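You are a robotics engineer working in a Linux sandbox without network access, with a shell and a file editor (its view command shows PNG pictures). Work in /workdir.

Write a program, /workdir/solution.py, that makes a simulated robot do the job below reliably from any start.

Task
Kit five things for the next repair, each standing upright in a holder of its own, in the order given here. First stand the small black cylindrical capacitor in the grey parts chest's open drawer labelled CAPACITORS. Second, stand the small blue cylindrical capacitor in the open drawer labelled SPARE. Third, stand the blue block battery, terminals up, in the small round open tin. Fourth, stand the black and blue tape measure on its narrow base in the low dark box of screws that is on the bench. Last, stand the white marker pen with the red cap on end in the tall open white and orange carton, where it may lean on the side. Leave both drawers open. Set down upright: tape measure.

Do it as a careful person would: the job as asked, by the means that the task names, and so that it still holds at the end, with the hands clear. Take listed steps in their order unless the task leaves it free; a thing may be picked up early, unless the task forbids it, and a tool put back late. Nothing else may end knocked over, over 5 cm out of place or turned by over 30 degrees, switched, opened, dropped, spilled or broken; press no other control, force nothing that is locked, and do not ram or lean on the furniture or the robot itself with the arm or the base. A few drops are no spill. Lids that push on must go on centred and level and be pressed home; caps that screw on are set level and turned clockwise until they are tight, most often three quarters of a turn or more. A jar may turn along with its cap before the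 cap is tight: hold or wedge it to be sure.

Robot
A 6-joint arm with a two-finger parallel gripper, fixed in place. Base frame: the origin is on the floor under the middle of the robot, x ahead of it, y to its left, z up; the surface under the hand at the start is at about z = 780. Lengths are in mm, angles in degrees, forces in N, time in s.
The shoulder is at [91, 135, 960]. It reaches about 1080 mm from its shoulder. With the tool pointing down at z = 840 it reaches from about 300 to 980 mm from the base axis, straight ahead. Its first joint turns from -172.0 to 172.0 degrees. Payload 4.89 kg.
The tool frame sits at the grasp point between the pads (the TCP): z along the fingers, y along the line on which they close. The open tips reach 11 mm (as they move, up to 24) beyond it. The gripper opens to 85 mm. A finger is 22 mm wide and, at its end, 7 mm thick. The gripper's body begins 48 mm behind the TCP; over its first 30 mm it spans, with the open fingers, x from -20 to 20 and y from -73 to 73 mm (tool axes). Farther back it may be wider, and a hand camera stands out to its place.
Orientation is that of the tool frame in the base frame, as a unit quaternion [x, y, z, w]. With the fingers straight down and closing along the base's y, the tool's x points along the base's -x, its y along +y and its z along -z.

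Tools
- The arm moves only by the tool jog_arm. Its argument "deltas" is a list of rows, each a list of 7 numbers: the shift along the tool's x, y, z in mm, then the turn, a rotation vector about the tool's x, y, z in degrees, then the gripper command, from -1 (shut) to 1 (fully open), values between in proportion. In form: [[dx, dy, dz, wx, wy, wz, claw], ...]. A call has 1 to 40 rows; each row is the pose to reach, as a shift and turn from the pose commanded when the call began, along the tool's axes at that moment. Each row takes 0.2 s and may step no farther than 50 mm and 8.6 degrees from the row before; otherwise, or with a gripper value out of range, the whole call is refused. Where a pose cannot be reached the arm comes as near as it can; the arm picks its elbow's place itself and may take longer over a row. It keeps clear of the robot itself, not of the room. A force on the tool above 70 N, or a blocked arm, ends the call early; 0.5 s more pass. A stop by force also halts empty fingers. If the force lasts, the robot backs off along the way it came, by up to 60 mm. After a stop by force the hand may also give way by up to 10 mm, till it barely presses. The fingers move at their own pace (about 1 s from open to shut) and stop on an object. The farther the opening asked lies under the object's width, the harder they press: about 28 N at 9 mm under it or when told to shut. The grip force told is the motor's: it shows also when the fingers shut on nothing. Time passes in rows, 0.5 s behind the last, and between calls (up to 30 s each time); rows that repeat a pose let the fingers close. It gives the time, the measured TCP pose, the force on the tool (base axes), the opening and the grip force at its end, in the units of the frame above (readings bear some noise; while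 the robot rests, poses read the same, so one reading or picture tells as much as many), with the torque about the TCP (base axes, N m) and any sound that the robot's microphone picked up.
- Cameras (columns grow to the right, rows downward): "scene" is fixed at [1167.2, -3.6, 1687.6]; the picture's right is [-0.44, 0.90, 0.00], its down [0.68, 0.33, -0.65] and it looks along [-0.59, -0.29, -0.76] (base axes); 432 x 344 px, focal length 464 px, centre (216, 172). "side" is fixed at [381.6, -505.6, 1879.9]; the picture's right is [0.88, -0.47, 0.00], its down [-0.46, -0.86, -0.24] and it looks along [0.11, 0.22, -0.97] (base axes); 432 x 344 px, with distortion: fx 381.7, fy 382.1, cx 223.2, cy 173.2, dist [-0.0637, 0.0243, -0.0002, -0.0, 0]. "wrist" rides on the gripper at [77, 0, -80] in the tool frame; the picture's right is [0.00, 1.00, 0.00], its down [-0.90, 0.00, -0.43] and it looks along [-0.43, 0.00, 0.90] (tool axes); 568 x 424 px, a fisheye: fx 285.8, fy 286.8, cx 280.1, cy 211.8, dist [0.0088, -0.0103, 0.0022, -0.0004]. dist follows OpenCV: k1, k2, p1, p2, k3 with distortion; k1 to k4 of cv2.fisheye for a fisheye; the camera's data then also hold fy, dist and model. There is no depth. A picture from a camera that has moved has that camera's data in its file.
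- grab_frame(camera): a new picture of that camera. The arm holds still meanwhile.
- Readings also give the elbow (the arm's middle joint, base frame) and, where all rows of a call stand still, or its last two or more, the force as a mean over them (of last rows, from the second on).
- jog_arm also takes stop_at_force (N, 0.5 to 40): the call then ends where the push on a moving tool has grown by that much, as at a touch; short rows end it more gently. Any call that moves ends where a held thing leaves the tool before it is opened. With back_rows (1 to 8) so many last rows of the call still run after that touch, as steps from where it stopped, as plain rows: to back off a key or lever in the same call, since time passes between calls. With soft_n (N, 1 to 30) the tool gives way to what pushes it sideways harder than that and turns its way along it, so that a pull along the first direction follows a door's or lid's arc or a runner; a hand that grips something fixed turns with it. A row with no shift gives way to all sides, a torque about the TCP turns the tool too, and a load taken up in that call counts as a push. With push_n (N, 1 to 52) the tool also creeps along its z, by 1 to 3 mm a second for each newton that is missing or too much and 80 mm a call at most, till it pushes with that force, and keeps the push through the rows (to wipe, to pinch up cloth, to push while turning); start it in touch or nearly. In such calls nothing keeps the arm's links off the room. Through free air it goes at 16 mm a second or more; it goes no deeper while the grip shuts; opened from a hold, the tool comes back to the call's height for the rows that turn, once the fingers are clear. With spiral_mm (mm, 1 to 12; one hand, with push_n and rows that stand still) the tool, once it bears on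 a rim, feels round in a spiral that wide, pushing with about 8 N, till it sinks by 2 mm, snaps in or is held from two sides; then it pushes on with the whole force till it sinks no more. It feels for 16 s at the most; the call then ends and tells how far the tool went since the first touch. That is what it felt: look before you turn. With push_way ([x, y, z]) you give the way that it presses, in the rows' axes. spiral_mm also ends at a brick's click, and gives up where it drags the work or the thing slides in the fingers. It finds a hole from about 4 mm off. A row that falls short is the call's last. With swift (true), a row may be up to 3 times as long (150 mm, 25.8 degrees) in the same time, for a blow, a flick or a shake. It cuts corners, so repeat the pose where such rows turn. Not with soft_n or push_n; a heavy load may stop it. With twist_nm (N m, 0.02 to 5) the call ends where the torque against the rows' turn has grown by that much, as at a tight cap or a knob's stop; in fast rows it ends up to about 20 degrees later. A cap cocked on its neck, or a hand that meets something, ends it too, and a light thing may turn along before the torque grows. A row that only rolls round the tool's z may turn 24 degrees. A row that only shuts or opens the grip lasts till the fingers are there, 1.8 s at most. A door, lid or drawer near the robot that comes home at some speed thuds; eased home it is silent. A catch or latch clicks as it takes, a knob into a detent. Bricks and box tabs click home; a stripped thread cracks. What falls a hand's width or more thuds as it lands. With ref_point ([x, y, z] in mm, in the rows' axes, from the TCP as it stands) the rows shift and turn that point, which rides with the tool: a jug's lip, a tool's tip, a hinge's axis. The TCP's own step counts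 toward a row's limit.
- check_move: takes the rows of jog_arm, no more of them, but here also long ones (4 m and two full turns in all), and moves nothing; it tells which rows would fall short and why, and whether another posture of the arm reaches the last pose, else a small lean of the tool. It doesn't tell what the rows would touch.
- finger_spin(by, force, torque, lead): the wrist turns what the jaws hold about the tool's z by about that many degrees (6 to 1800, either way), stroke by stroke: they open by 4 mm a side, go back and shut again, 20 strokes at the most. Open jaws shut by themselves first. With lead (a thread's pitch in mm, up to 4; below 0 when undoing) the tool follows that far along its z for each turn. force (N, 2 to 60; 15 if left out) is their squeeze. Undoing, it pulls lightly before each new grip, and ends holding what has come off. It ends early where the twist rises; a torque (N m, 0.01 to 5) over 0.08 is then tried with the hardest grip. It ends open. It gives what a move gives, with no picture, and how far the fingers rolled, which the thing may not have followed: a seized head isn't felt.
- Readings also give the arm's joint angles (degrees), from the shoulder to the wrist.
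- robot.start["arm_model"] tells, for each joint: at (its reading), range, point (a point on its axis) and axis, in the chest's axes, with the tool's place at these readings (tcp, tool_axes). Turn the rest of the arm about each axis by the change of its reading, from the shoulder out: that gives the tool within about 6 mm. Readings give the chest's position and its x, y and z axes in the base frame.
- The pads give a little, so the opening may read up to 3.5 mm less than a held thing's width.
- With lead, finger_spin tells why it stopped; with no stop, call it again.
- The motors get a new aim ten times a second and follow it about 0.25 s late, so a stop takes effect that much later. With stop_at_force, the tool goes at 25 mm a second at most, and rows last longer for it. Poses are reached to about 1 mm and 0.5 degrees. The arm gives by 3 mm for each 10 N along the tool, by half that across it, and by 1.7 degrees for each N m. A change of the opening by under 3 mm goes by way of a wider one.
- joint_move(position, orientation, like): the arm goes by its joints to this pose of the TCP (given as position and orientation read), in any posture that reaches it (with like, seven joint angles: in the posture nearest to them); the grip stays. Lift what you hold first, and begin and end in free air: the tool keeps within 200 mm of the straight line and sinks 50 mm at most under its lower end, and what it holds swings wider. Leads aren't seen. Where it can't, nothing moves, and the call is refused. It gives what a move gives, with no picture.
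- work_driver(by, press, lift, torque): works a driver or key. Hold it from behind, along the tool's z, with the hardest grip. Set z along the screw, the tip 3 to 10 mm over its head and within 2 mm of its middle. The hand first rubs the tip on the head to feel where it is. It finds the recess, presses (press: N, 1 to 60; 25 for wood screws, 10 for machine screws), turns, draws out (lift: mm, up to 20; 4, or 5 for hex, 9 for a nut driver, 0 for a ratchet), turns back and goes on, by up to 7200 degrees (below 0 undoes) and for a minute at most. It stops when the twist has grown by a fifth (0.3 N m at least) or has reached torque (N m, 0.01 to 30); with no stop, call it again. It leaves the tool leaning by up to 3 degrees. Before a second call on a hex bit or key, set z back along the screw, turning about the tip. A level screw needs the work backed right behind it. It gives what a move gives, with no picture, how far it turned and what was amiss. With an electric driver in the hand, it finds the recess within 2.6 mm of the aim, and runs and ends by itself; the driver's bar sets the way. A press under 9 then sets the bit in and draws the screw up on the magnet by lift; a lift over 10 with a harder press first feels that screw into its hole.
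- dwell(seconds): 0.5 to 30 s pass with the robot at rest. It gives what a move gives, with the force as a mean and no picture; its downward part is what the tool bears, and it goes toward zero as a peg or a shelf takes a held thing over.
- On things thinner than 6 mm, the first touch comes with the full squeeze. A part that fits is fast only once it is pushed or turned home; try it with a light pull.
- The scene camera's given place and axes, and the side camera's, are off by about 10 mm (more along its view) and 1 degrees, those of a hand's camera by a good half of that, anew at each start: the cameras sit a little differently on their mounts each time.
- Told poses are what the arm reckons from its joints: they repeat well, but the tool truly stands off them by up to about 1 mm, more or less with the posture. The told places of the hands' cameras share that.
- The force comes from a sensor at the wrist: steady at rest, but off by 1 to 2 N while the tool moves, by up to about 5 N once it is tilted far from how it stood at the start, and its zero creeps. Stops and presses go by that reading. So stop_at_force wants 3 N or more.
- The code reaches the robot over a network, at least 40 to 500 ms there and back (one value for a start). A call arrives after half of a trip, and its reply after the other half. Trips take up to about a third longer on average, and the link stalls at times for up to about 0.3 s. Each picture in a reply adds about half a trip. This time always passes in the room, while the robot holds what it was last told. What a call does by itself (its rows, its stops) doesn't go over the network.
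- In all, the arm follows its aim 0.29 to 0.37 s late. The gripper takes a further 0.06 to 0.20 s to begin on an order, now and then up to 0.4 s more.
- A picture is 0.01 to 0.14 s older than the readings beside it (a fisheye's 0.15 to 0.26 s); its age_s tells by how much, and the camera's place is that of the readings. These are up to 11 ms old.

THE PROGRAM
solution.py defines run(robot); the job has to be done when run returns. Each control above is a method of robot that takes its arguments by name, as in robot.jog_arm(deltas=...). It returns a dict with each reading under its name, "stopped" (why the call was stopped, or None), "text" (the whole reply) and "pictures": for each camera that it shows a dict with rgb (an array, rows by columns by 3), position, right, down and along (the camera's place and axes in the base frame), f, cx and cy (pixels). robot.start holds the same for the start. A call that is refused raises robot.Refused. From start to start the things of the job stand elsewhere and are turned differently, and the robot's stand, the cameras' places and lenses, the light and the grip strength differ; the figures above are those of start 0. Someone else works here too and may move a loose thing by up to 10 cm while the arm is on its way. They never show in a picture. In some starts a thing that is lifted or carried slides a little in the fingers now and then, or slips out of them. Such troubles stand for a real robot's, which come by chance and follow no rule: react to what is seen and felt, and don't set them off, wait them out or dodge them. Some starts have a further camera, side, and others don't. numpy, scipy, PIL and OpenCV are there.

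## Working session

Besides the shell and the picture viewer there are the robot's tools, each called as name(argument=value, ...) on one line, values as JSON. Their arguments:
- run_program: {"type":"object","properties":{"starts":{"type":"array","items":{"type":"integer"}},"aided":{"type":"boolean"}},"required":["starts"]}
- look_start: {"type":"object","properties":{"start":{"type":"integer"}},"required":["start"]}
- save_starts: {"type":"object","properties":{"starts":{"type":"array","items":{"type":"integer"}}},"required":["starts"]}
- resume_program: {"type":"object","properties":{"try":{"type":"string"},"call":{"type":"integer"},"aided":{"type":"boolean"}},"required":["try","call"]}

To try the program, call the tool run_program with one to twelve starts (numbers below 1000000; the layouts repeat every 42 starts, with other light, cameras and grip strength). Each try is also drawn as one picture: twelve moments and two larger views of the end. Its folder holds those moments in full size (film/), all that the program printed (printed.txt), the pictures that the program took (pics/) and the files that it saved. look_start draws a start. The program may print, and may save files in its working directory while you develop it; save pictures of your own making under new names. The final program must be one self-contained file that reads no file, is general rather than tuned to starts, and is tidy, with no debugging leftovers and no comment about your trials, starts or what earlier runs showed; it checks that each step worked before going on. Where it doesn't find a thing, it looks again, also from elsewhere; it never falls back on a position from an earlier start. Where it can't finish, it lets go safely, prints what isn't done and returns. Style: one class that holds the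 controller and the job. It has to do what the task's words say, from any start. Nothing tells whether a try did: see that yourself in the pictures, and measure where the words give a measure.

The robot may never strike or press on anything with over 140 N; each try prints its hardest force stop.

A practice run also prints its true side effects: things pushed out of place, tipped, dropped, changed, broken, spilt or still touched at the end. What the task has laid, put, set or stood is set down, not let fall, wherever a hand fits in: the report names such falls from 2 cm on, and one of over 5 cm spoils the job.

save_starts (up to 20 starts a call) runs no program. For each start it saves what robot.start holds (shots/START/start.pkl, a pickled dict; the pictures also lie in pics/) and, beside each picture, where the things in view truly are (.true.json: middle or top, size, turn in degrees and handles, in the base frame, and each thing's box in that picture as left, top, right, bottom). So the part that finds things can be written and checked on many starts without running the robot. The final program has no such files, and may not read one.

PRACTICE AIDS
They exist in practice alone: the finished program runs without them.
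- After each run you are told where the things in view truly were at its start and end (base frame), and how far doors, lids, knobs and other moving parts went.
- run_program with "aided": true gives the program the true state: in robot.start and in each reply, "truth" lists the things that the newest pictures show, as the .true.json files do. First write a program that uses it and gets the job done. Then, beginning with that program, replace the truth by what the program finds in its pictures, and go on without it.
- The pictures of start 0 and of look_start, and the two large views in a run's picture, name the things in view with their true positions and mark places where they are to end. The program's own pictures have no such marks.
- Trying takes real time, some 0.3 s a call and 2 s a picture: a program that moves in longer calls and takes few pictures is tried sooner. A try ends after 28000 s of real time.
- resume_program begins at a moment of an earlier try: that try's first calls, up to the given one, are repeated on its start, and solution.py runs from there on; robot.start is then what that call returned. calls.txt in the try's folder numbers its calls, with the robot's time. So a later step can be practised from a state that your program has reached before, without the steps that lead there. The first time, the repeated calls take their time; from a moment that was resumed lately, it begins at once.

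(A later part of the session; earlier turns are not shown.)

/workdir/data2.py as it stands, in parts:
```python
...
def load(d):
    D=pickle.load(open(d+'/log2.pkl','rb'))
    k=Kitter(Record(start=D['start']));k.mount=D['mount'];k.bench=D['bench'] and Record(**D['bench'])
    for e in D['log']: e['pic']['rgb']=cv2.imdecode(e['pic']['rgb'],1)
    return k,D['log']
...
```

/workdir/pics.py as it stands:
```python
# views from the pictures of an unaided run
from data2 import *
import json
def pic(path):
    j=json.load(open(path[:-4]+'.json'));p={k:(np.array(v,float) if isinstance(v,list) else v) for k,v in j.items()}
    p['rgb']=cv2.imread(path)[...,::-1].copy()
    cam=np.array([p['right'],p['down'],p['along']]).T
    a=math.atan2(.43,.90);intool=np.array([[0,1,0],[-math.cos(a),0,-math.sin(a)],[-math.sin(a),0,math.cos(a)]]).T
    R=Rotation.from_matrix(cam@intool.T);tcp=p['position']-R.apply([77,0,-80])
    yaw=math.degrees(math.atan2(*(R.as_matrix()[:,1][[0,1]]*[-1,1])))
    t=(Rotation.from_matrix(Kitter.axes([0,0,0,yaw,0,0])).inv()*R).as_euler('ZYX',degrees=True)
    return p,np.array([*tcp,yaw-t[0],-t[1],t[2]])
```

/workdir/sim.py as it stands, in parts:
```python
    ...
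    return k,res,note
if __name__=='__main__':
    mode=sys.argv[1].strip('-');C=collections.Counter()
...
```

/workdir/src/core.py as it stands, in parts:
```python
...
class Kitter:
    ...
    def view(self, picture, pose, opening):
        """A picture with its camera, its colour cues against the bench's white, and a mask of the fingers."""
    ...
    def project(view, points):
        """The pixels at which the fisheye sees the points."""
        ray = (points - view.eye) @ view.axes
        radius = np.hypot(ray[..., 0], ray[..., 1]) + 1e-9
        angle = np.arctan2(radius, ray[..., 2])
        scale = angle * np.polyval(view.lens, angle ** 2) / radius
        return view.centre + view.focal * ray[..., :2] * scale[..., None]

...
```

View /workdir/v/a.png

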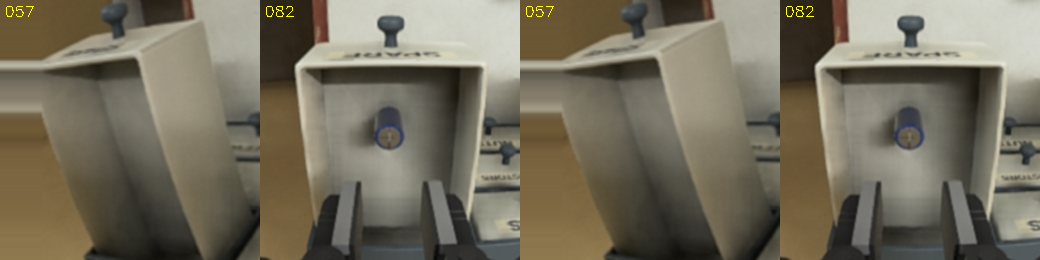

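run_program(starts=[237,238,239,240,241,242,243,244,245])

```text
start 237: the program ran to its end; ended at 400 s after 180 calls; force stops 0; side effects: none; picture: runs/042_start237/film.png
truly, at the start (base frame, mm): capacitor middle [543.0, -226.0, 798.0], turned 46.0 degrees; capacitors drawer top [729.0, -572.0, 900.0], turned -135.0 degrees; capacitor middle [423.0, -144.0, 798.0], turned 159.0 degrees; spare drawer top [594.0, -707.0, 900.0], turned -135.0 degrees; block battery middle [534.0, -121.0, 804.0], turned -12.0 degrees; small tin middle [296.0, -399.0, 799.0], turned 9.0 degrees; tape measure middle [570.0, -55.0, 813.0], turned -180.0 degrees; box of wood screws middle [482.0, -306.0, 806.0], turned 104.0 degrees; marker pen middle [747.0, 105.0, 789.0], turned -84.0 degrees; light bulb box middle [701.0, -10.0, 839.0], turned 129.0 degrees; wooden stand middle [1846.0, 626.0, 415.0], turned -76.0 degrees
truly, at the end (base frame, mm): capacitor middle [723.0, -567.0, 919.0], turned -3.0 degrees; capacitors drawer top [729.0, -572.0, 900.0], turned -135.0 degrees; spare drawer top [594.0, -707.0, 900.0], turned -135.0 degrees; block battery middle [296.0, -400.0, 806.0], turned -15.0 degrees; small tin middle [296.0, -400.0, 799.0], turned 9.0 degrees; tape measure middle [481.0, -305.0, 816.0], turned 102.0 degrees; box of wood screws middle [481.0, -306.0, 806.0], turned 104.0 degrees; marker pen middle [711.0, -101.0, 850.0], turned 118.0 degrees; light bulb box middle [711.0, -103.0, 839.0], turned 124.0 degrees; wooden stand middle [1846.0, 626.0, 415.0], turned -76.0 degrees
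truly, parts that move: air heat knob turns from 0 (shut) to 270 (open) degrees: 0 at the start, 0 to 0 on the way, 0 at the end; air flow knob turns from 0 (shut) to 270 (open) degrees: 135 at the start, 135 to 135 on the way, 135 at the end; iron heat knob turns from 0 (shut) to 270 (open) degrees: 0 at the start, 0 to 0 on the way, 0 at the end; air switch turns from -12 (shut) to 12 (open) degrees: -12 at the start, -12 to -12 on the way, -12 at the end; alcohol spray bottle trigger turns from 0 (shut) to 20 (open) degrees: -0 at the start, -0 to -0 on the way, -0 at the end; right bench drawer slides from 0 (shut) to 300 (open) mm: 0 at the start, 0 to 0 on the way, 0 at the end; capacitors drawer slides from 0 (shut) to 105 (open) mm: 105 at the start, 105 to 105 on the way, 105 at the end; spare drawer slides from 0 (shut) to 105 (open) mm: 105 at the start, 105 to 105 on the way, 105 at the end
Trying again: the blue capacitor seemed to have moved.
Done: black capacitor in CAPACITORS.
Done: blue capacitor in SPARE.
Done: battery in tin.
Done: tape measure in screw box.
Done: marker in carton.

start 238: the program ran to its end; ended at 368 s after 151 calls; force stops 0; side effects: none; picture: runs/042_start238/film.png
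truly, at the start (base frame, mm): capacitor middle [301.0, -361.0, 798.0], turned -110.0 degrees; capacitors drawer top [729.0, -572.0, 900.0], turned -135.0 degrees; capacitor middle [346.0, -320.0, 798.0], turned 130.0 degrees; spare drawer top [594.0, -707.0, 900.0], turned -135.0 degrees; block battery middle [397.0, -378.0, 804.0], turned -41.0 degrees; small tin middle [508.0, -431.0, 799.0], turned 129.0 degrees; tape measure middle [575.0, -289.0, 813.0], turned 179.0 degrees; box of wood screws middle [487.0, -138.0, 806.0], turned -117.0 degrees; marker pen middle [792.0, -66.0, 789.0], turned 44.0 degrees; light bulb box middle [570.0, -58.0, 839.0], turned -123.0 degrees; wooden stand middle [1846.0, 626.0, 415.0], turned -76.0 degrees
truly, at the end (base frame, mm): capacitor middle [725.0, -566.0, 919.0], turned -109.0 degrees; capacitors drawer top [729.0, -572.0, 900.0], turned -135.0 degrees; capacitor middle [588.0, -702.0, 919.0], turned 120.0 degrees; spare drawer top [594.0, -707.0, 900.0], turned -135.0 degrees; block battery middle [510.0, -430.0, 806.0], turned -45.0 degrees; small tin middle [510.0, -430.0, 799.0], turned 130.0 degrees; tape measure middle [484.0, -138.0, 816.0], turned -117.0 degrees; box of wood screws middle [486.0, -138.0, 806.0], turned -117.0 degrees; marker pen middle [571.0, -58.0, 850.0], turned -128.0 degrees; light bulb box middle [570.0, -58.0, 839.0], turned -123.0 degrees; wooden stand middle [1846.0, 626.0, 415.0], turned -76.0 degrees
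truly, parts that move: air heat knob turns from 0 (shut) to 270 (open) degrees: 0 at the start, 0 to 0 on the way, 0 at the end; air flow knob turns from 0 (shut) to 270 (open) degrees: 135 at the start, 135 to 135 on the way, 135 at the end; iron heat knob turns from 0 (shut) to 270 (open) degrees: 0 at the start, 0 to 0 on the way, 0 at the end; air switch turns from -12 (shut) to 12 (open) degrees: -12 at the start, -12 to -12 on the way, -12 at the end; alcohol spray bottle trigger turns from 0 (shut) to 20 (open) degrees: -0 at the start, -0 to -0 on the way, -0 at the end; right bench drawer slides from 0 (shut) to 300 (open) mm: 0 at the start, 0 to 0 on the way, 0 at the end; capacitors drawer slides from 0 (shut) to 105 (open) mm: 105 at the start, 105 to 105 on the way, 105 at the end; spare drawer slides from 0 (shut) to 105 (open) mm: 105 at the start, 105 to 105 on the way, 105 at the end
Done: black capacitor in CAPACITORS.
Done: blue capacitor in SPARE.
Done: battery in tin.
Done: tape measure in screw box.
Done: marker in carton.

start 239: the program ran to its end; ended at 616 s after 224 calls; force stops 0; side effects: none; picture: runs/042_start239/film.png
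truly, at the start (base frame, mm): capacitor middle [612.0, -188.0, 798.0], turned 108.0 degrees; capacitors drawer top [693.0, -608.0, 900.0], turned -135.0 degrees; capacitor middle [409.0, -423.0, 798.0], turned -168.0 degrees; spare drawer top [559.0, -743.0, 900.0], turned -135.0 degrees; block battery middle [403.0, -335.0, 804.0], turned 63.0 degrees; small tin middle [299.0, -494.0, 799.0], turned -163.0 degrees; tape measure middle [581.0, -221.0, 813.0], turned 131.0 degrees; box of wood screws middle [457.0, -484.0, 806.0], turned -134.0 degrees; marker pen middle [766.0, 126.0, 789.0], turned 167.0 degrees; light bulb box middle [704.0, -182.0, 839.0], turned -106.0 degrees; wooden stand middle [1811.0, 591.0, 415.0], turned -76.0 degrees
truly, at the end (base frame, mm): capacitor middle [687.0, -602.0, 919.0], turned 32.0 degrees; capacitors drawer top [693.0, -608.0, 900.0], turned -135.0 degrees; capacitor middle [553.0, -737.0, 919.0], turned -166.0 degrees; spare drawer top [559.0, -743.0, 900.0], turned -135.0 degrees; block battery middle [299.0, -494.0, 806.0], turned 54.0 degrees; small tin middle [299.0, -494.0, 799.0], turned -163.0 degrees; tape measure middle [457.0, -481.0, 816.0], turned 46.0 degrees; box of wood screws middle [457.0, -484.0, 806.0], turned -134.0 degrees; marker pen middle [702.0, -184.0, 850.0], turned 78.0 degrees; light bulb box middle [704.0, -182.0, 839.0], turned -106.0 degrees; wooden stand middle [1811.0, 591.0, 415.0], turned -76.0 degrees
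truly, parts that move: air heat knob turns from 0 (shut) to 270 (open) degrees: 0 at the start, 0 to 0 on the way, 0 at the end; air flow knob turns from 0 (shut) to 270 (open) degrees: 135 at the start, 135 to 135 on the way, 135 at the end; alcohol spray bottle trigger turns from 0 (shut) to 20 (open) degrees: -0 at the start, -0 to -0 on the way, -0 at the end; iron heat knob turns from 0 (shut) to 270 (open) degrees: 0 at the start, 0 to 0 on the way, 0 at the end; right bench drawer slides from 0 (shut) to 300 (open) mm: 0 at the start, 0 to 0 on the way, 0 at the end; capacitors drawer slides from 0 (shut) to 105 (open) mm: 105 at the start, 104.9 to 105 on the way, 104.9 at the end; spare drawer slides from 0 (shut) to 105 (open) mm: 105 at the start, 104.9 to 105 on the way, 105 at the end; cells drawer slides from 0 (shut) to 105 (open) mm: 0 at the start, 0 to 0 on the way, 0 at the end
Done: black capacitor in CAPACITORS.
Done: blue capacitor in SPARE.
Trying again: the battery slipped out of the fingers.
Trying again: the battery slipped out of the fingers.
Done: battery in tin.
Trying again: the tape measure slipped out of the fingers.
Done: tape measure in screw box.
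Done: marker in carton.

start 240: the program ran to its end; ended at 445 s after 175 calls; force stops 0; side effects: none; picture: runs/042_start240/film.png
truly, at the start (base frame, mm): capacitor middle [390.0, -213.0, 798.0], turned -85.0 degrees; capacitors drawer top [658.0, -572.0, 900.0], turned -135.0 degrees; capacitor middle [369.0, -157.0, 798.0], turned -20.0 degrees; spare drawer top [523.0, -707.0, 900.0], turned -135.0 degrees; block battery middle [547.0, -55.0, 804.0], turned 30.0 degrees; small tin middle [349.0, -291.0, 799.0], turned 48.0 degrees; tape measure middle [478.0, -158.0, 813.0], turned -46.0 degrees; box of wood screws middle [233.0, -320.0, 806.0], turned -124.0 degrees; marker pen middle [764.0, 89.0, 789.0], turned -125.0 degrees; light bulb box middle [658.0, -71.0, 839.0], turned 141.0 degrees; wooden stand middle [1775.0, 626.0, 415.0], turned -76.0 degrees
truly, at the end (base frame, mm): capacitor middle [650.0, -568.0, 919.0], turned -85.0 degrees; capacitors drawer top [658.0, -572.0, 900.0], turned -135.0 degrees; capacitor middle [517.0, -703.0, 919.0], turned -19.0 degrees; spare drawer top [523.0, -707.0, 900.0], turned -135.0 degrees; block battery middle [351.0, -293.0, 806.0], turned 34.0 degrees; small tin middle [350.0, -292.0, 799.0], turned 48.0 degrees; tape measure middle [230.0, -319.0, 816.0], turned -126.0 degrees; box of wood screws middle [232.0, -320.0, 806.0], turned -125.0 degrees; marker pen middle [655.0, -69.0, 850.0], turned 46.0 degrees; light bulb box middle [658.0, -71.0, 839.0], turned 141.0 degrees; wooden stand middle [1775.0, 626.0, 415.0], turned -76.0 degrees
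truly, parts that move: alcohol spray bottle trigger turns from 0 (shut) to 20 (open) degrees: -0 at the start, -0 to -0 on the way, -0 at the end; air flow knob turns from 0 (shut) to 270 (open) degrees: 135 at the start, 135 to 135 on the way, 135 at the end; air switch turns from -12 (shut) to 12 (open) degrees: -12 at the start, -12 to -12 on the way, -12 at the end; right bench drawer slides from 0 (shut) to 300 (open) mm: 0 at the start, 0 to 0 on the way, 0 at the end; capacitors drawer slides from 0 (shut) to 105 (open) mm: 105 at the start, 105 to 105 on the way, 105 at the end; spare drawer slides from 0 (shut) to 105 (open) mm: 105 at the start, 105 to 105 on the way, 105 at the end; cells drawer slides from 0 (shut) to 105 (open) mm: 0 at the start, 0 to 0 on the way, 0 at the end; resistors drawer slides from 0 (shut) to 105 (open) mm: 0 at the start, 0 to 0 on the way, 0 at the end
Trying again: the blue capacitor seemed to have moved.
Done: black capacitor in CAPACITORS.
Done: blue capacitor in SPARE.
Done: battery in tin.
Done: tape measure in screw box.
Trying again: the marker is not where it was.
Done: marker in carton.

start 241: the program ran to its end; ended at 341 s after 146 calls; force stops 0; side effects: none; picture: runs/042_start241/film.png
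truly, at the start (base frame, mm): capacitor middle [284.0, -247.0, 798.0], turned 135.0 degrees; capacitors drawer top [693.0, -537.0, 900.0], turned -135.0 degrees; capacitor middle [219.0, -303.0, 798.0], turned -4.0 degrees; spare drawer top [559.0, -672.0, 900.0], turned -135.0 degrees; block battery middle [545.0, -278.0, 804.0], turned 95.0 degrees; small tin middle [277.0, -387.0, 799.0], turned 101.0 degrees; tape measure middle [626.0, -184.0, 813.0], turned -49.0 degrees; box of wood screws middle [400.0, -185.0, 806.0], turned 30.0 degrees; marker pen middle [788.0, 162.0, 789.0], turned 118.0 degrees; light bulb box middle [642.0, 26.0, 839.0], turned -170.0 degrees; wooden stand middle [1811.0, 661.0, 415.0], turned -76.0 degrees; capacitors drawer middle [704.0, -548.0, 913.0], slid to 105.0 (shut 0.0, open 105.0); charging plug middle [616.0, -401.0, 784.0], turned 150.0 degrees
truly, at the end (base frame, mm): capacitor middle [688.0, -532.0, 919.0], turned 137.0 degrees; capacitors drawer top [693.0, -537.0, 900.0], turned -135.0 degrees; capacitor middle [553.0, -668.0, 919.0], turned -3.0 degrees; spare drawer top [559.0, -672.0, 900.0], turned -135.0 degrees; block battery middle [276.0, -387.0, 806.0], turned 95.0 degrees; small tin middle [277.0, -387.0, 799.0], turned 101.0 degrees; tape measure middle [402.0, -186.0, 816.0], turned 28.0 degrees; box of wood screws middle [401.0, -186.0, 806.0], turned 29.0 degrees; marker pen middle [643.0, 26.0, 850.0], turned -81.0 degrees; light bulb box middle [642.0, 26.0, 839.0], turned -170.0 degrees; wooden stand middle [1811.0, 661.0, 415.0], turned -76.0 degrees; capacitors drawer middle [704.0, -548.0, 913.0], slid to 105.0 (shut 0.0, open 105.0); charging plug middle [616.0, -401.0, 784.0], turned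 150.0 degrees
truly, parts that move: capacitors drawer slides from 0 (shut) to 105 (open) mm: 105 at the start, 105 to 105 on the way, 105 at the end; air heat knob turns from 0 (shut) to 270 (open) degrees: 0 at the start, 0 to 0 on the way, 0 at the end; air flow knob turns from 0 (shut) to 270 (open) degrees: 135 at the start, 135 to 135 on the way, 135 at the end; iron heat knob turns from 0 (shut) to 270 (open) degrees: 0 at the start, 0 to 0 on the way, 0 at the end; air switch turns from -12 (shut) to 12 (open) degrees: -12 at the start, -12 to -12 on the way, -12 at the end; alcohol spray bottle trigger turns from 0 (shut) to 20 (open) degrees: -0 at the start, -0 to -0 on the way, -0 at the end; spare drawer slides from 0 (shut) to 105 (open) mm: 105 at the start, 105 to 105 on the way, 105 at the end; cells drawer slides from 0 (shut) to 105 (open) mm: 0 at the start, 0 to 0 on the way, 0 at the end
Done: black capacitor in CAPACITORS.
Done: blue capacitor in SPARE.
Done: battery in tin.
Done: tape measure in screw box.
Done: marker in carton.

start 242: the program ran to its end; ended at 432 s after 164 calls; force stops 0; side effects: none; picture: runs/042_start242/film.png
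truly, at the start (base frame, mm): capacitor middle [530.0, -117.0, 798.0], turned -94.0 degrees; capacitors drawer top [799.0, -573.0, 900.0], turned -135.0 degrees; capacitor middle [452.0, -507.0, 798.0], turned -106.0 degrees; spare drawer top [664.0, -707.0, 900.0], turned -135.0 degrees; block battery middle [733.0, -117.0, 804.0], turned 89.0 degrees; small tin middle [643.0, -350.0, 799.0], turned -169.0 degrees; tape measure middle [608.0, -115.0, 813.0], turned 156.0 degrees; box of wood screws middle [402.0, -353.0, 806.0], turned -161.0 degrees; marker pen middle [811.0, -81.0, 789.0], turned 154.0 degrees; light bulb box middle [742.0, -215.0, 839.0], turned -127.0 degrees; wooden stand middle [1917.0, 626.0, 415.0], turned -76.0 degrees
truly, at the end (base frame, mm): capacitor middle [793.0, -566.0, 919.0], turned -91.0 degrees; capacitors drawer top [799.0, -573.0, 900.0], turned -135.0 degrees; capacitor middle [659.0, -701.0, 919.0], turned -106.0 degrees; spare drawer top [664.0, -707.0, 900.0], turned -135.0 degrees; block battery middle [644.0, -350.0, 806.0], turned 85.0 degrees; small tin middle [644.0, -350.0, 799.0], turned -169.0 degrees; tape measure middle [402.0, -352.0, 816.0], turned -160.0 degrees; box of wood screws middle [402.0, -353.0, 806.0], turned -161.0 degrees; marker pen middle [740.0, -214.0, 850.0], turned -159.0 degrees; light bulb box middle [742.0, -215.0, 839.0], turned -127.0 degrees; wooden stand middle [1917.0, 626.0, 415.0], turned -76.0 degrees
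truly, parts that move: air heat knob turns from 0 (shut) to 270 (open) degrees: 0 at the start, 0 to 0 on the way, 0 at the end; air flow knob turns from 0 (shut) to 270 (open) degrees: 135 at the start, 135 to 135 on the way, 135 at the end; iron heat knob turns from 0 (shut) to 270 (open) degrees: 0 at the start, 0 to 0 on the way, 0 at the end; alcohol spray bottle trigger turns from 0 (shut) to 20 (open) degrees: -0 at the start, -0 to -0 on the way, -0 at the end; right bench drawer slides from 0 (shut) to 300 (open) mm: 0 at the start, 0 to 0 on the way, 0 at the end; capacitors drawer slides from 0 (shut) to 105 (open) mm: 105 at the start, 104.9 to 105 on the way, 104.9 at the end; spare drawer slides from 0 (shut) to 105 (open) mm: 105 at the start, 104.9 to 105 on the way, 104.9 at the end; cells drawer slides from 0 (shut) to 105 (open) mm: 0 at the start, 0 to 0 on the way, 0 at the end
Done: black capacitor in CAPACITORS.
Done: blue capacitor in SPARE.
Done: battery in tin.
Done: tape measure in screw box.
Trying again: the marker slipped out of the fingers.
Done: marker in carton.

start 243: the program ran to its end; ended at 445 s after 198 calls; force stops 0; side effects: none; picture: runs/042_start243/film.png
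truly, at the start (base frame, mm): capacitor middle [515.0, -327.0, 798.0], turned 90.0 degrees; capacitors drawer top [764.0, -608.0, 900.0], turned -135.0 degrees; capacitor middle [311.0, -344.0, 798.0], turned 137.0 degrees; spare drawer top [629.0, -743.0, 900.0], turned -135.0 degrees; block battery middle [461.0, -379.0, 804.0], turned -68.0 degrees; small tin middle [373.0, -327.0, 799.0], turned 165.0 degrees; tape measure middle [667.0, -67.0, 813.0], turned -26.0 degrees; box of wood screws middle [696.0, -269.0, 806.0], turned 77.0 degrees; marker pen middle [805.0, -109.0, 789.0], turned 2.0 degrees; light bulb box middle [541.0, -139.0, 839.0], turned -123.0 degrees; wooden stand middle [1882.0, 591.0, 415.0], turned -76.0 degrees
truly, at the end (base frame, mm): capacitor middle [758.0, -602.0, 919.0], turned 90.0 degrees; capacitors drawer top [764.0, -608.0, 900.0], turned -135.0 degrees; capacitor middle [624.0, -736.0, 919.0], turned 127.0 degrees; spare drawer top [629.0, -743.0, 900.0], turned -135.0 degrees; block battery middle [373.0, -327.0, 806.0], turned -66.0 degrees; small tin middle [373.0, -327.0, 799.0], turned 165.0 degrees; tape measure middle [697.0, -268.0, 816.0], turned -103.0 degrees; box of wood screws middle [696.0, -269.0, 806.0], turned 77.0 degrees; marker pen middle [482.0, -212.0, 850.0], turned 59.0 degrees; light bulb box middle [482.0, -211.0, 839.0], turned -124.0 degrees; wooden stand middle [1882.0, 591.0, 415.0], turned -76.0 degrees
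truly, parts that move: air heat knob turns from 0 (shut) to 270 (open) degrees: 0 at the start, 0 to 0 on the way, 0 at the end; air flow knob turns from 0 (shut) to 270 (open) degrees: 135 at the start, 135 to 135 on the way, 135 at the end; iron heat knob turns from 0 (shut) to 270 (open) degrees: 0 at the start, 0 to 0 on the way, 0 at the end; alcohol spray bottle trigger turns from 0 (shut) to 20 (open) degrees: -0 at the start, -0 to -0 on the way, -0 at the end; right bench drawer slides from 0 (shut) to 300 (open) mm: 0 at the start, 0 to 0 on the way, 0 at the end; capacitors drawer slides from 0 (shut) to 105 (open) mm: 105 at the start, 104.9 to 105 on the way, 104.9 at the end; spare drawer slides from 0 (shut) to 105 (open) mm: 105 at the start, 104.9 to 105 on the way, 104.9 at the end; cells drawer slides from 0 (shut) to 105 (open) mm: 0 at the start, 0 to 0 on the way, 0 at the end
Done: black capacitor in CAPACITORS.
Done: blue capacitor in SPARE.
Done: battery in tin.
Trying again: the carton seemed to have moved.
Done: tape measure in screw box.
Trying again: the marker slipped out of the fingers.
Done: marker in carton.

start 244: the program ran to its end; ended at 371 s after 165 calls; force stops 0; side effects: none; picture: runs/042_start244/film.png
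truly, at the start (base frame, mm): capacitor middle [337.0, -277.0, 798.0], turned 108.0 degrees; capacitors drawer top [693.0, -537.0, 900.0], turned -135.0 degrees; capacitor middle [421.0, -178.0, 798.0], turned 82.0 degrees; spare drawer top [559.0, -672.0, 900.0], turned -135.0 degrees; block battery middle [449.0, -235.0, 804.0], turned 154.0 degrees; small tin middle [386.0, -307.0, 799.0], turned -127.0 degrees; tape measure middle [526.0, -154.0, 813.0], turned -162.0 degrees; box of wood screws middle [599.0, -245.0, 806.0], turned -54.0 degrees; marker pen middle [798.0, -50.0, 789.0], turned 74.0 degrees; light bulb box middle [497.0, -303.0, 839.0], turned -37.0 degrees; wooden stand middle [1811.0, 661.0, 415.0], turned -76.0 degrees
truly, at the end (base frame, mm): capacitor middle [689.0, -531.0, 919.0], turned 110.0 degrees; capacitors drawer top [693.0, -537.0, 900.0], turned -135.0 degrees; capacitor middle [554.0, -667.0, 919.0], turned 89.0 degrees; spare drawer top [559.0, -672.0, 900.0], turned -135.0 degrees; block battery middle [387.0, -307.0, 806.0], turned 144.0 degrees; small tin middle [386.0, -307.0, 799.0], turned -127.0 degrees; tape measure middle [599.0, -245.0, 816.0], turned 126.0 degrees; box of wood screws middle [599.0, -245.0, 806.0], turned -54.0 degrees; marker pen middle [495.0, -304.0, 850.0], turned 36.0 degrees; light bulb box middle [497.0, -303.0, 839.0], turned -37.0 degrees; wooden stand middle [1811.0, 661.0, 415.0], turned -76.0 degrees
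truly, parts that move: air heat knob turns from 0 (shut) to 270 (open) degrees: 0 at the start, 0 to 0 on the way, 0 at the end; air switch turns from -12 (shut) to 12 (open) degrees: -12 at the start, -12 to -12 on the way, -12 at the end; alcohol spray bottle trigger turns from 0 (shut) to 20 (open) degrees: -0 at the start, -0 to -0 on the way, -0 at the end; iron switch turns from -12 (shut) to 12 (open) degrees: -12 at the start, -12 to -12 on the way, -12 at the end; right bench drawer slides from 0 (shut) to 300 (open) mm: 0 at the start, 0 to 0 on the way, 0 at the end; capacitors drawer slides from 0 (shut) to 105 (open) mm: 105 at the start, 104.9 to 105 on the way, 104.9 at the end; spare drawer slides from 0 (shut) to 105 (open) mm: 105 at the start, 105 to 105 on the way, 105 at the end; cells drawer slides from 0 (shut) to 105 (open) mm: 0 at the start, 0 to 0 on the way, 0 at the end
Done: black capacitor in CAPACITORS.
Done: blue capacitor in SPARE.
Done: battery in tin.
Done: tape measure in screw box.
Trying again: the marker slipped out of the fingers.
Done: marker in carton.

start 245: the program ran to its end; ended at 355 s after 164 calls; force stops 0; side effects: none; picture: runs/042_start245/film.png
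truly, at the start (base frame, mm): capacitor middle [242.0, -348.0, 798.0], turned 13.0 degrees; capacitors drawer top [729.0, -572.0, 900.0], turned -135.0 degrees; capacitor middle [374.0, -490.0, 798.0], turned -72.0 degrees; spare drawer top [594.0, -707.0, 900.0], turned -135.0 degrees; block battery middle [651.0, -123.0, 804.0], turned -58.0 degrees; small tin middle [395.0, -341.0, 799.0], turned -160.0 degrees; tape measure middle [556.0, -63.0, 813.0], turned -76.0 degrees; box of wood screws middle [581.0, -300.0, 806.0], turned 23.0 degrees; marker pen middle [853.0, -29.0, 789.0], turned 137.0 degrees; light bulb box middle [624.0, 6.0, 839.0], turned -132.0 degrees; tin lid middle [884.0, 36.0, 785.0], turned -135.0 degrees
truly, at the end (base frame, mm): capacitor middle [723.0, -566.0, 919.0], turned 11.0 degrees; capacitors drawer top [729.0, -572.0, 900.0], turned -135.0 degrees; capacitor middle [589.0, -701.0, 919.0], turned -72.0 degrees; spare drawer top [594.0, -707.0, 900.0], turned -135.0 degrees; block battery middle [395.0, -341.0, 806.0], turned -85.0 degrees; small tin middle [395.0, -341.0, 799.0], turned -160.0 degrees; tape measure middle [583.0, -300.0, 816.0], turned -157.0 degrees; box of wood screws middle [581.0, -300.0, 806.0], turned 23.0 degrees; marker pen middle [625.0, 7.0, 850.0], turned 52.0 degrees; light bulb box middle [624.0, 6.0, 839.0], turned -132.0 degrees; tin lid middle [884.0, 36.0, 785.0], turned -135.0 degrees
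truly, parts that move: air heat knob turns from 0 (shut) to 270 (open) degrees: 0 at the start, 0 to 0 on the way, 0 at the end; air flow knob turns from 0 (shut) to 270 (open) degrees: 135 at the start, 135 to 135 on the way, 135 at the end; iron heat knob turns from 0 (shut) to 270 (open) degrees: 0 at the start, 0 to 0 on the way, 0 at the end; air switch turns from -12 (shut) to 12 (open) degrees: -12 at the start, -12 to -12 on the way, -12 at the end; alcohol spray bottle trigger turns from 0 (shut) to 20 (open) degrees: -0 at the start, -0 to -0 on the way, -0 at the end; right bench drawer slides from 0 (shut) to 300 (open) mm: 0 at the start, 0 to 0 on the way, 0 at the end; capacitors drawer slides from 0 (shut) to 105 (open) mm: 105 at the start, 105 to 105 on the way, 105 at the end; spare drawer slides from 0 (shut) to 105 (open) mm: 105 at the start, 104.9 to 105 on the way, 104.9 at the end
Done: black capacitor in CAPACITORS.
Done: blue capacitor in SPARE.
Done: battery in tin.
Done: tape measure in screw box.
Done: marker in carton.
```

```bash
cd /workdir && cat > crop.py <<'E'
from pics import *
k,_=load('runs/038_start197');k.mount[:]=0
def crops(d,P,half,n,far=330):
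    ims=[];P=np.array(P,float)
    for f in sorted(glob.glob(d+'/pics/*_wrist.png')):
        p,pose=pic(f);v=k.view(p,pose,85)
        px=k.project(v,P[None])[0];dist=np.linalg.norm(P-v.eye)
        if dist<far and 30<px[0]<540 and 30<px[1]<395:
            r=int(286*half/dist);c=cv2.getRectSubPix(cv2.imread(f),(2*r,2*r),tuple(map(float,px)))
            c=cv2.resize(c,(230,230),interpolation=cv2.INTER_CUBIC);c=np.uint8(255*(c/255)**.7)
            cv2.putText(c,d[-3:]+'/'+f.split('/')[-1][:3],(4,16),0,.5,(0,255,255),1);ims.append(c)
    return ims[-n:]
if __name__=='__main__':
    a=crops('runs/042_start237',[589,-702,919],70,1)+crops('runs/042_start239',[299,-494,820],40,2)+crops('runs/039_start210',[357,-383,820],40,1)+crops('runs/039_start211',[379,-348,820],40,1)
    b=crops('runs/042_start239',[457,-481,825],65,3)+crops('runs/042_start238',[484,-138,825],65,2)
    cv2.imwrite('v/a.png',np.vstack([np.hstack(a),np.hstack(b)]))
E
python3 crop.py
```

```text
(no output)
```

View /workdir/v/a.png

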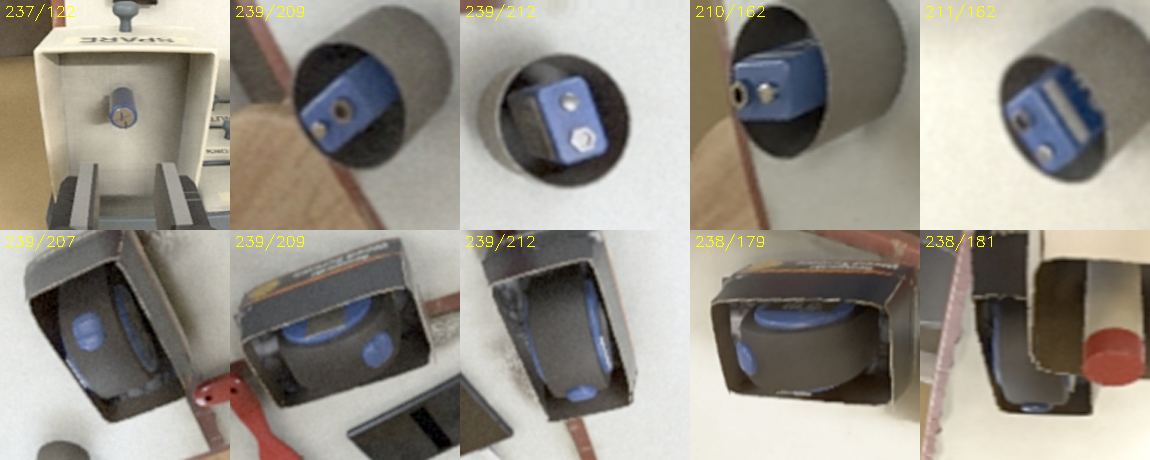

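```bash
cd /workdir && cmp solution.py src/core_039.py && echo "solution.py is the tested file"; grep -nE "open\(|pickle|truth|imwrite|imread|TODO|debug|^import|^from|^class|^def |print\(" solution.py; awk 'length>120' solution.py | wc -l
D="runs/039_* runs/040_* runs/041_* runs/042_*"; ls -d $D | wc -l
for d in $D; do cat $d/printed.txt; done | sed 's/the [a-z ]* \(slipped\|seemed\|is not\)/X \1/' | sort | uniq -c
echo tries with slips: $(for d in $D; do grep -l slipped $d/printed.txt; done | wc -l); echo tries with re-finding: $(for d in $D; do grep -lE "seemed|is not where" $d/printed.txt; done | wc -l)
```

```text
solution.py is the tested file
9:import itertools
10:import math
11:from types import SimpleNamespace as Record
13:import cv2
14:import numpy as np
15:from scipy.spatial.transform import Rotation
43:class Kitter:
1202:                print(f'Trying again: {trouble}.')
1219:                print(f'While withdrawing: {trouble}.')
1229:                print('Done: {} in {}.'.format(*left.pop(0)))
1231:            print(f'Stopped: {trouble}. Not done: ' + '; '.join(f'{thing} in {holder}' for thing, holder in left) + '.')
1235:def run(robot):
0
42
     42 Done: battery in tin.
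     42 Done: black capacitor in CAPACITORS.
     42 Done: blue capacitor in SPARE.
     42 Done: marker in carton.
     42 Done: tape measure in screw box.
      4 Trying again: X is not where it was.
      4 Trying again: X seemed to have moved.
     13 Trying again: X slipped out of the fingers.
tries with slips: 10
tries with re-finding: 7
```

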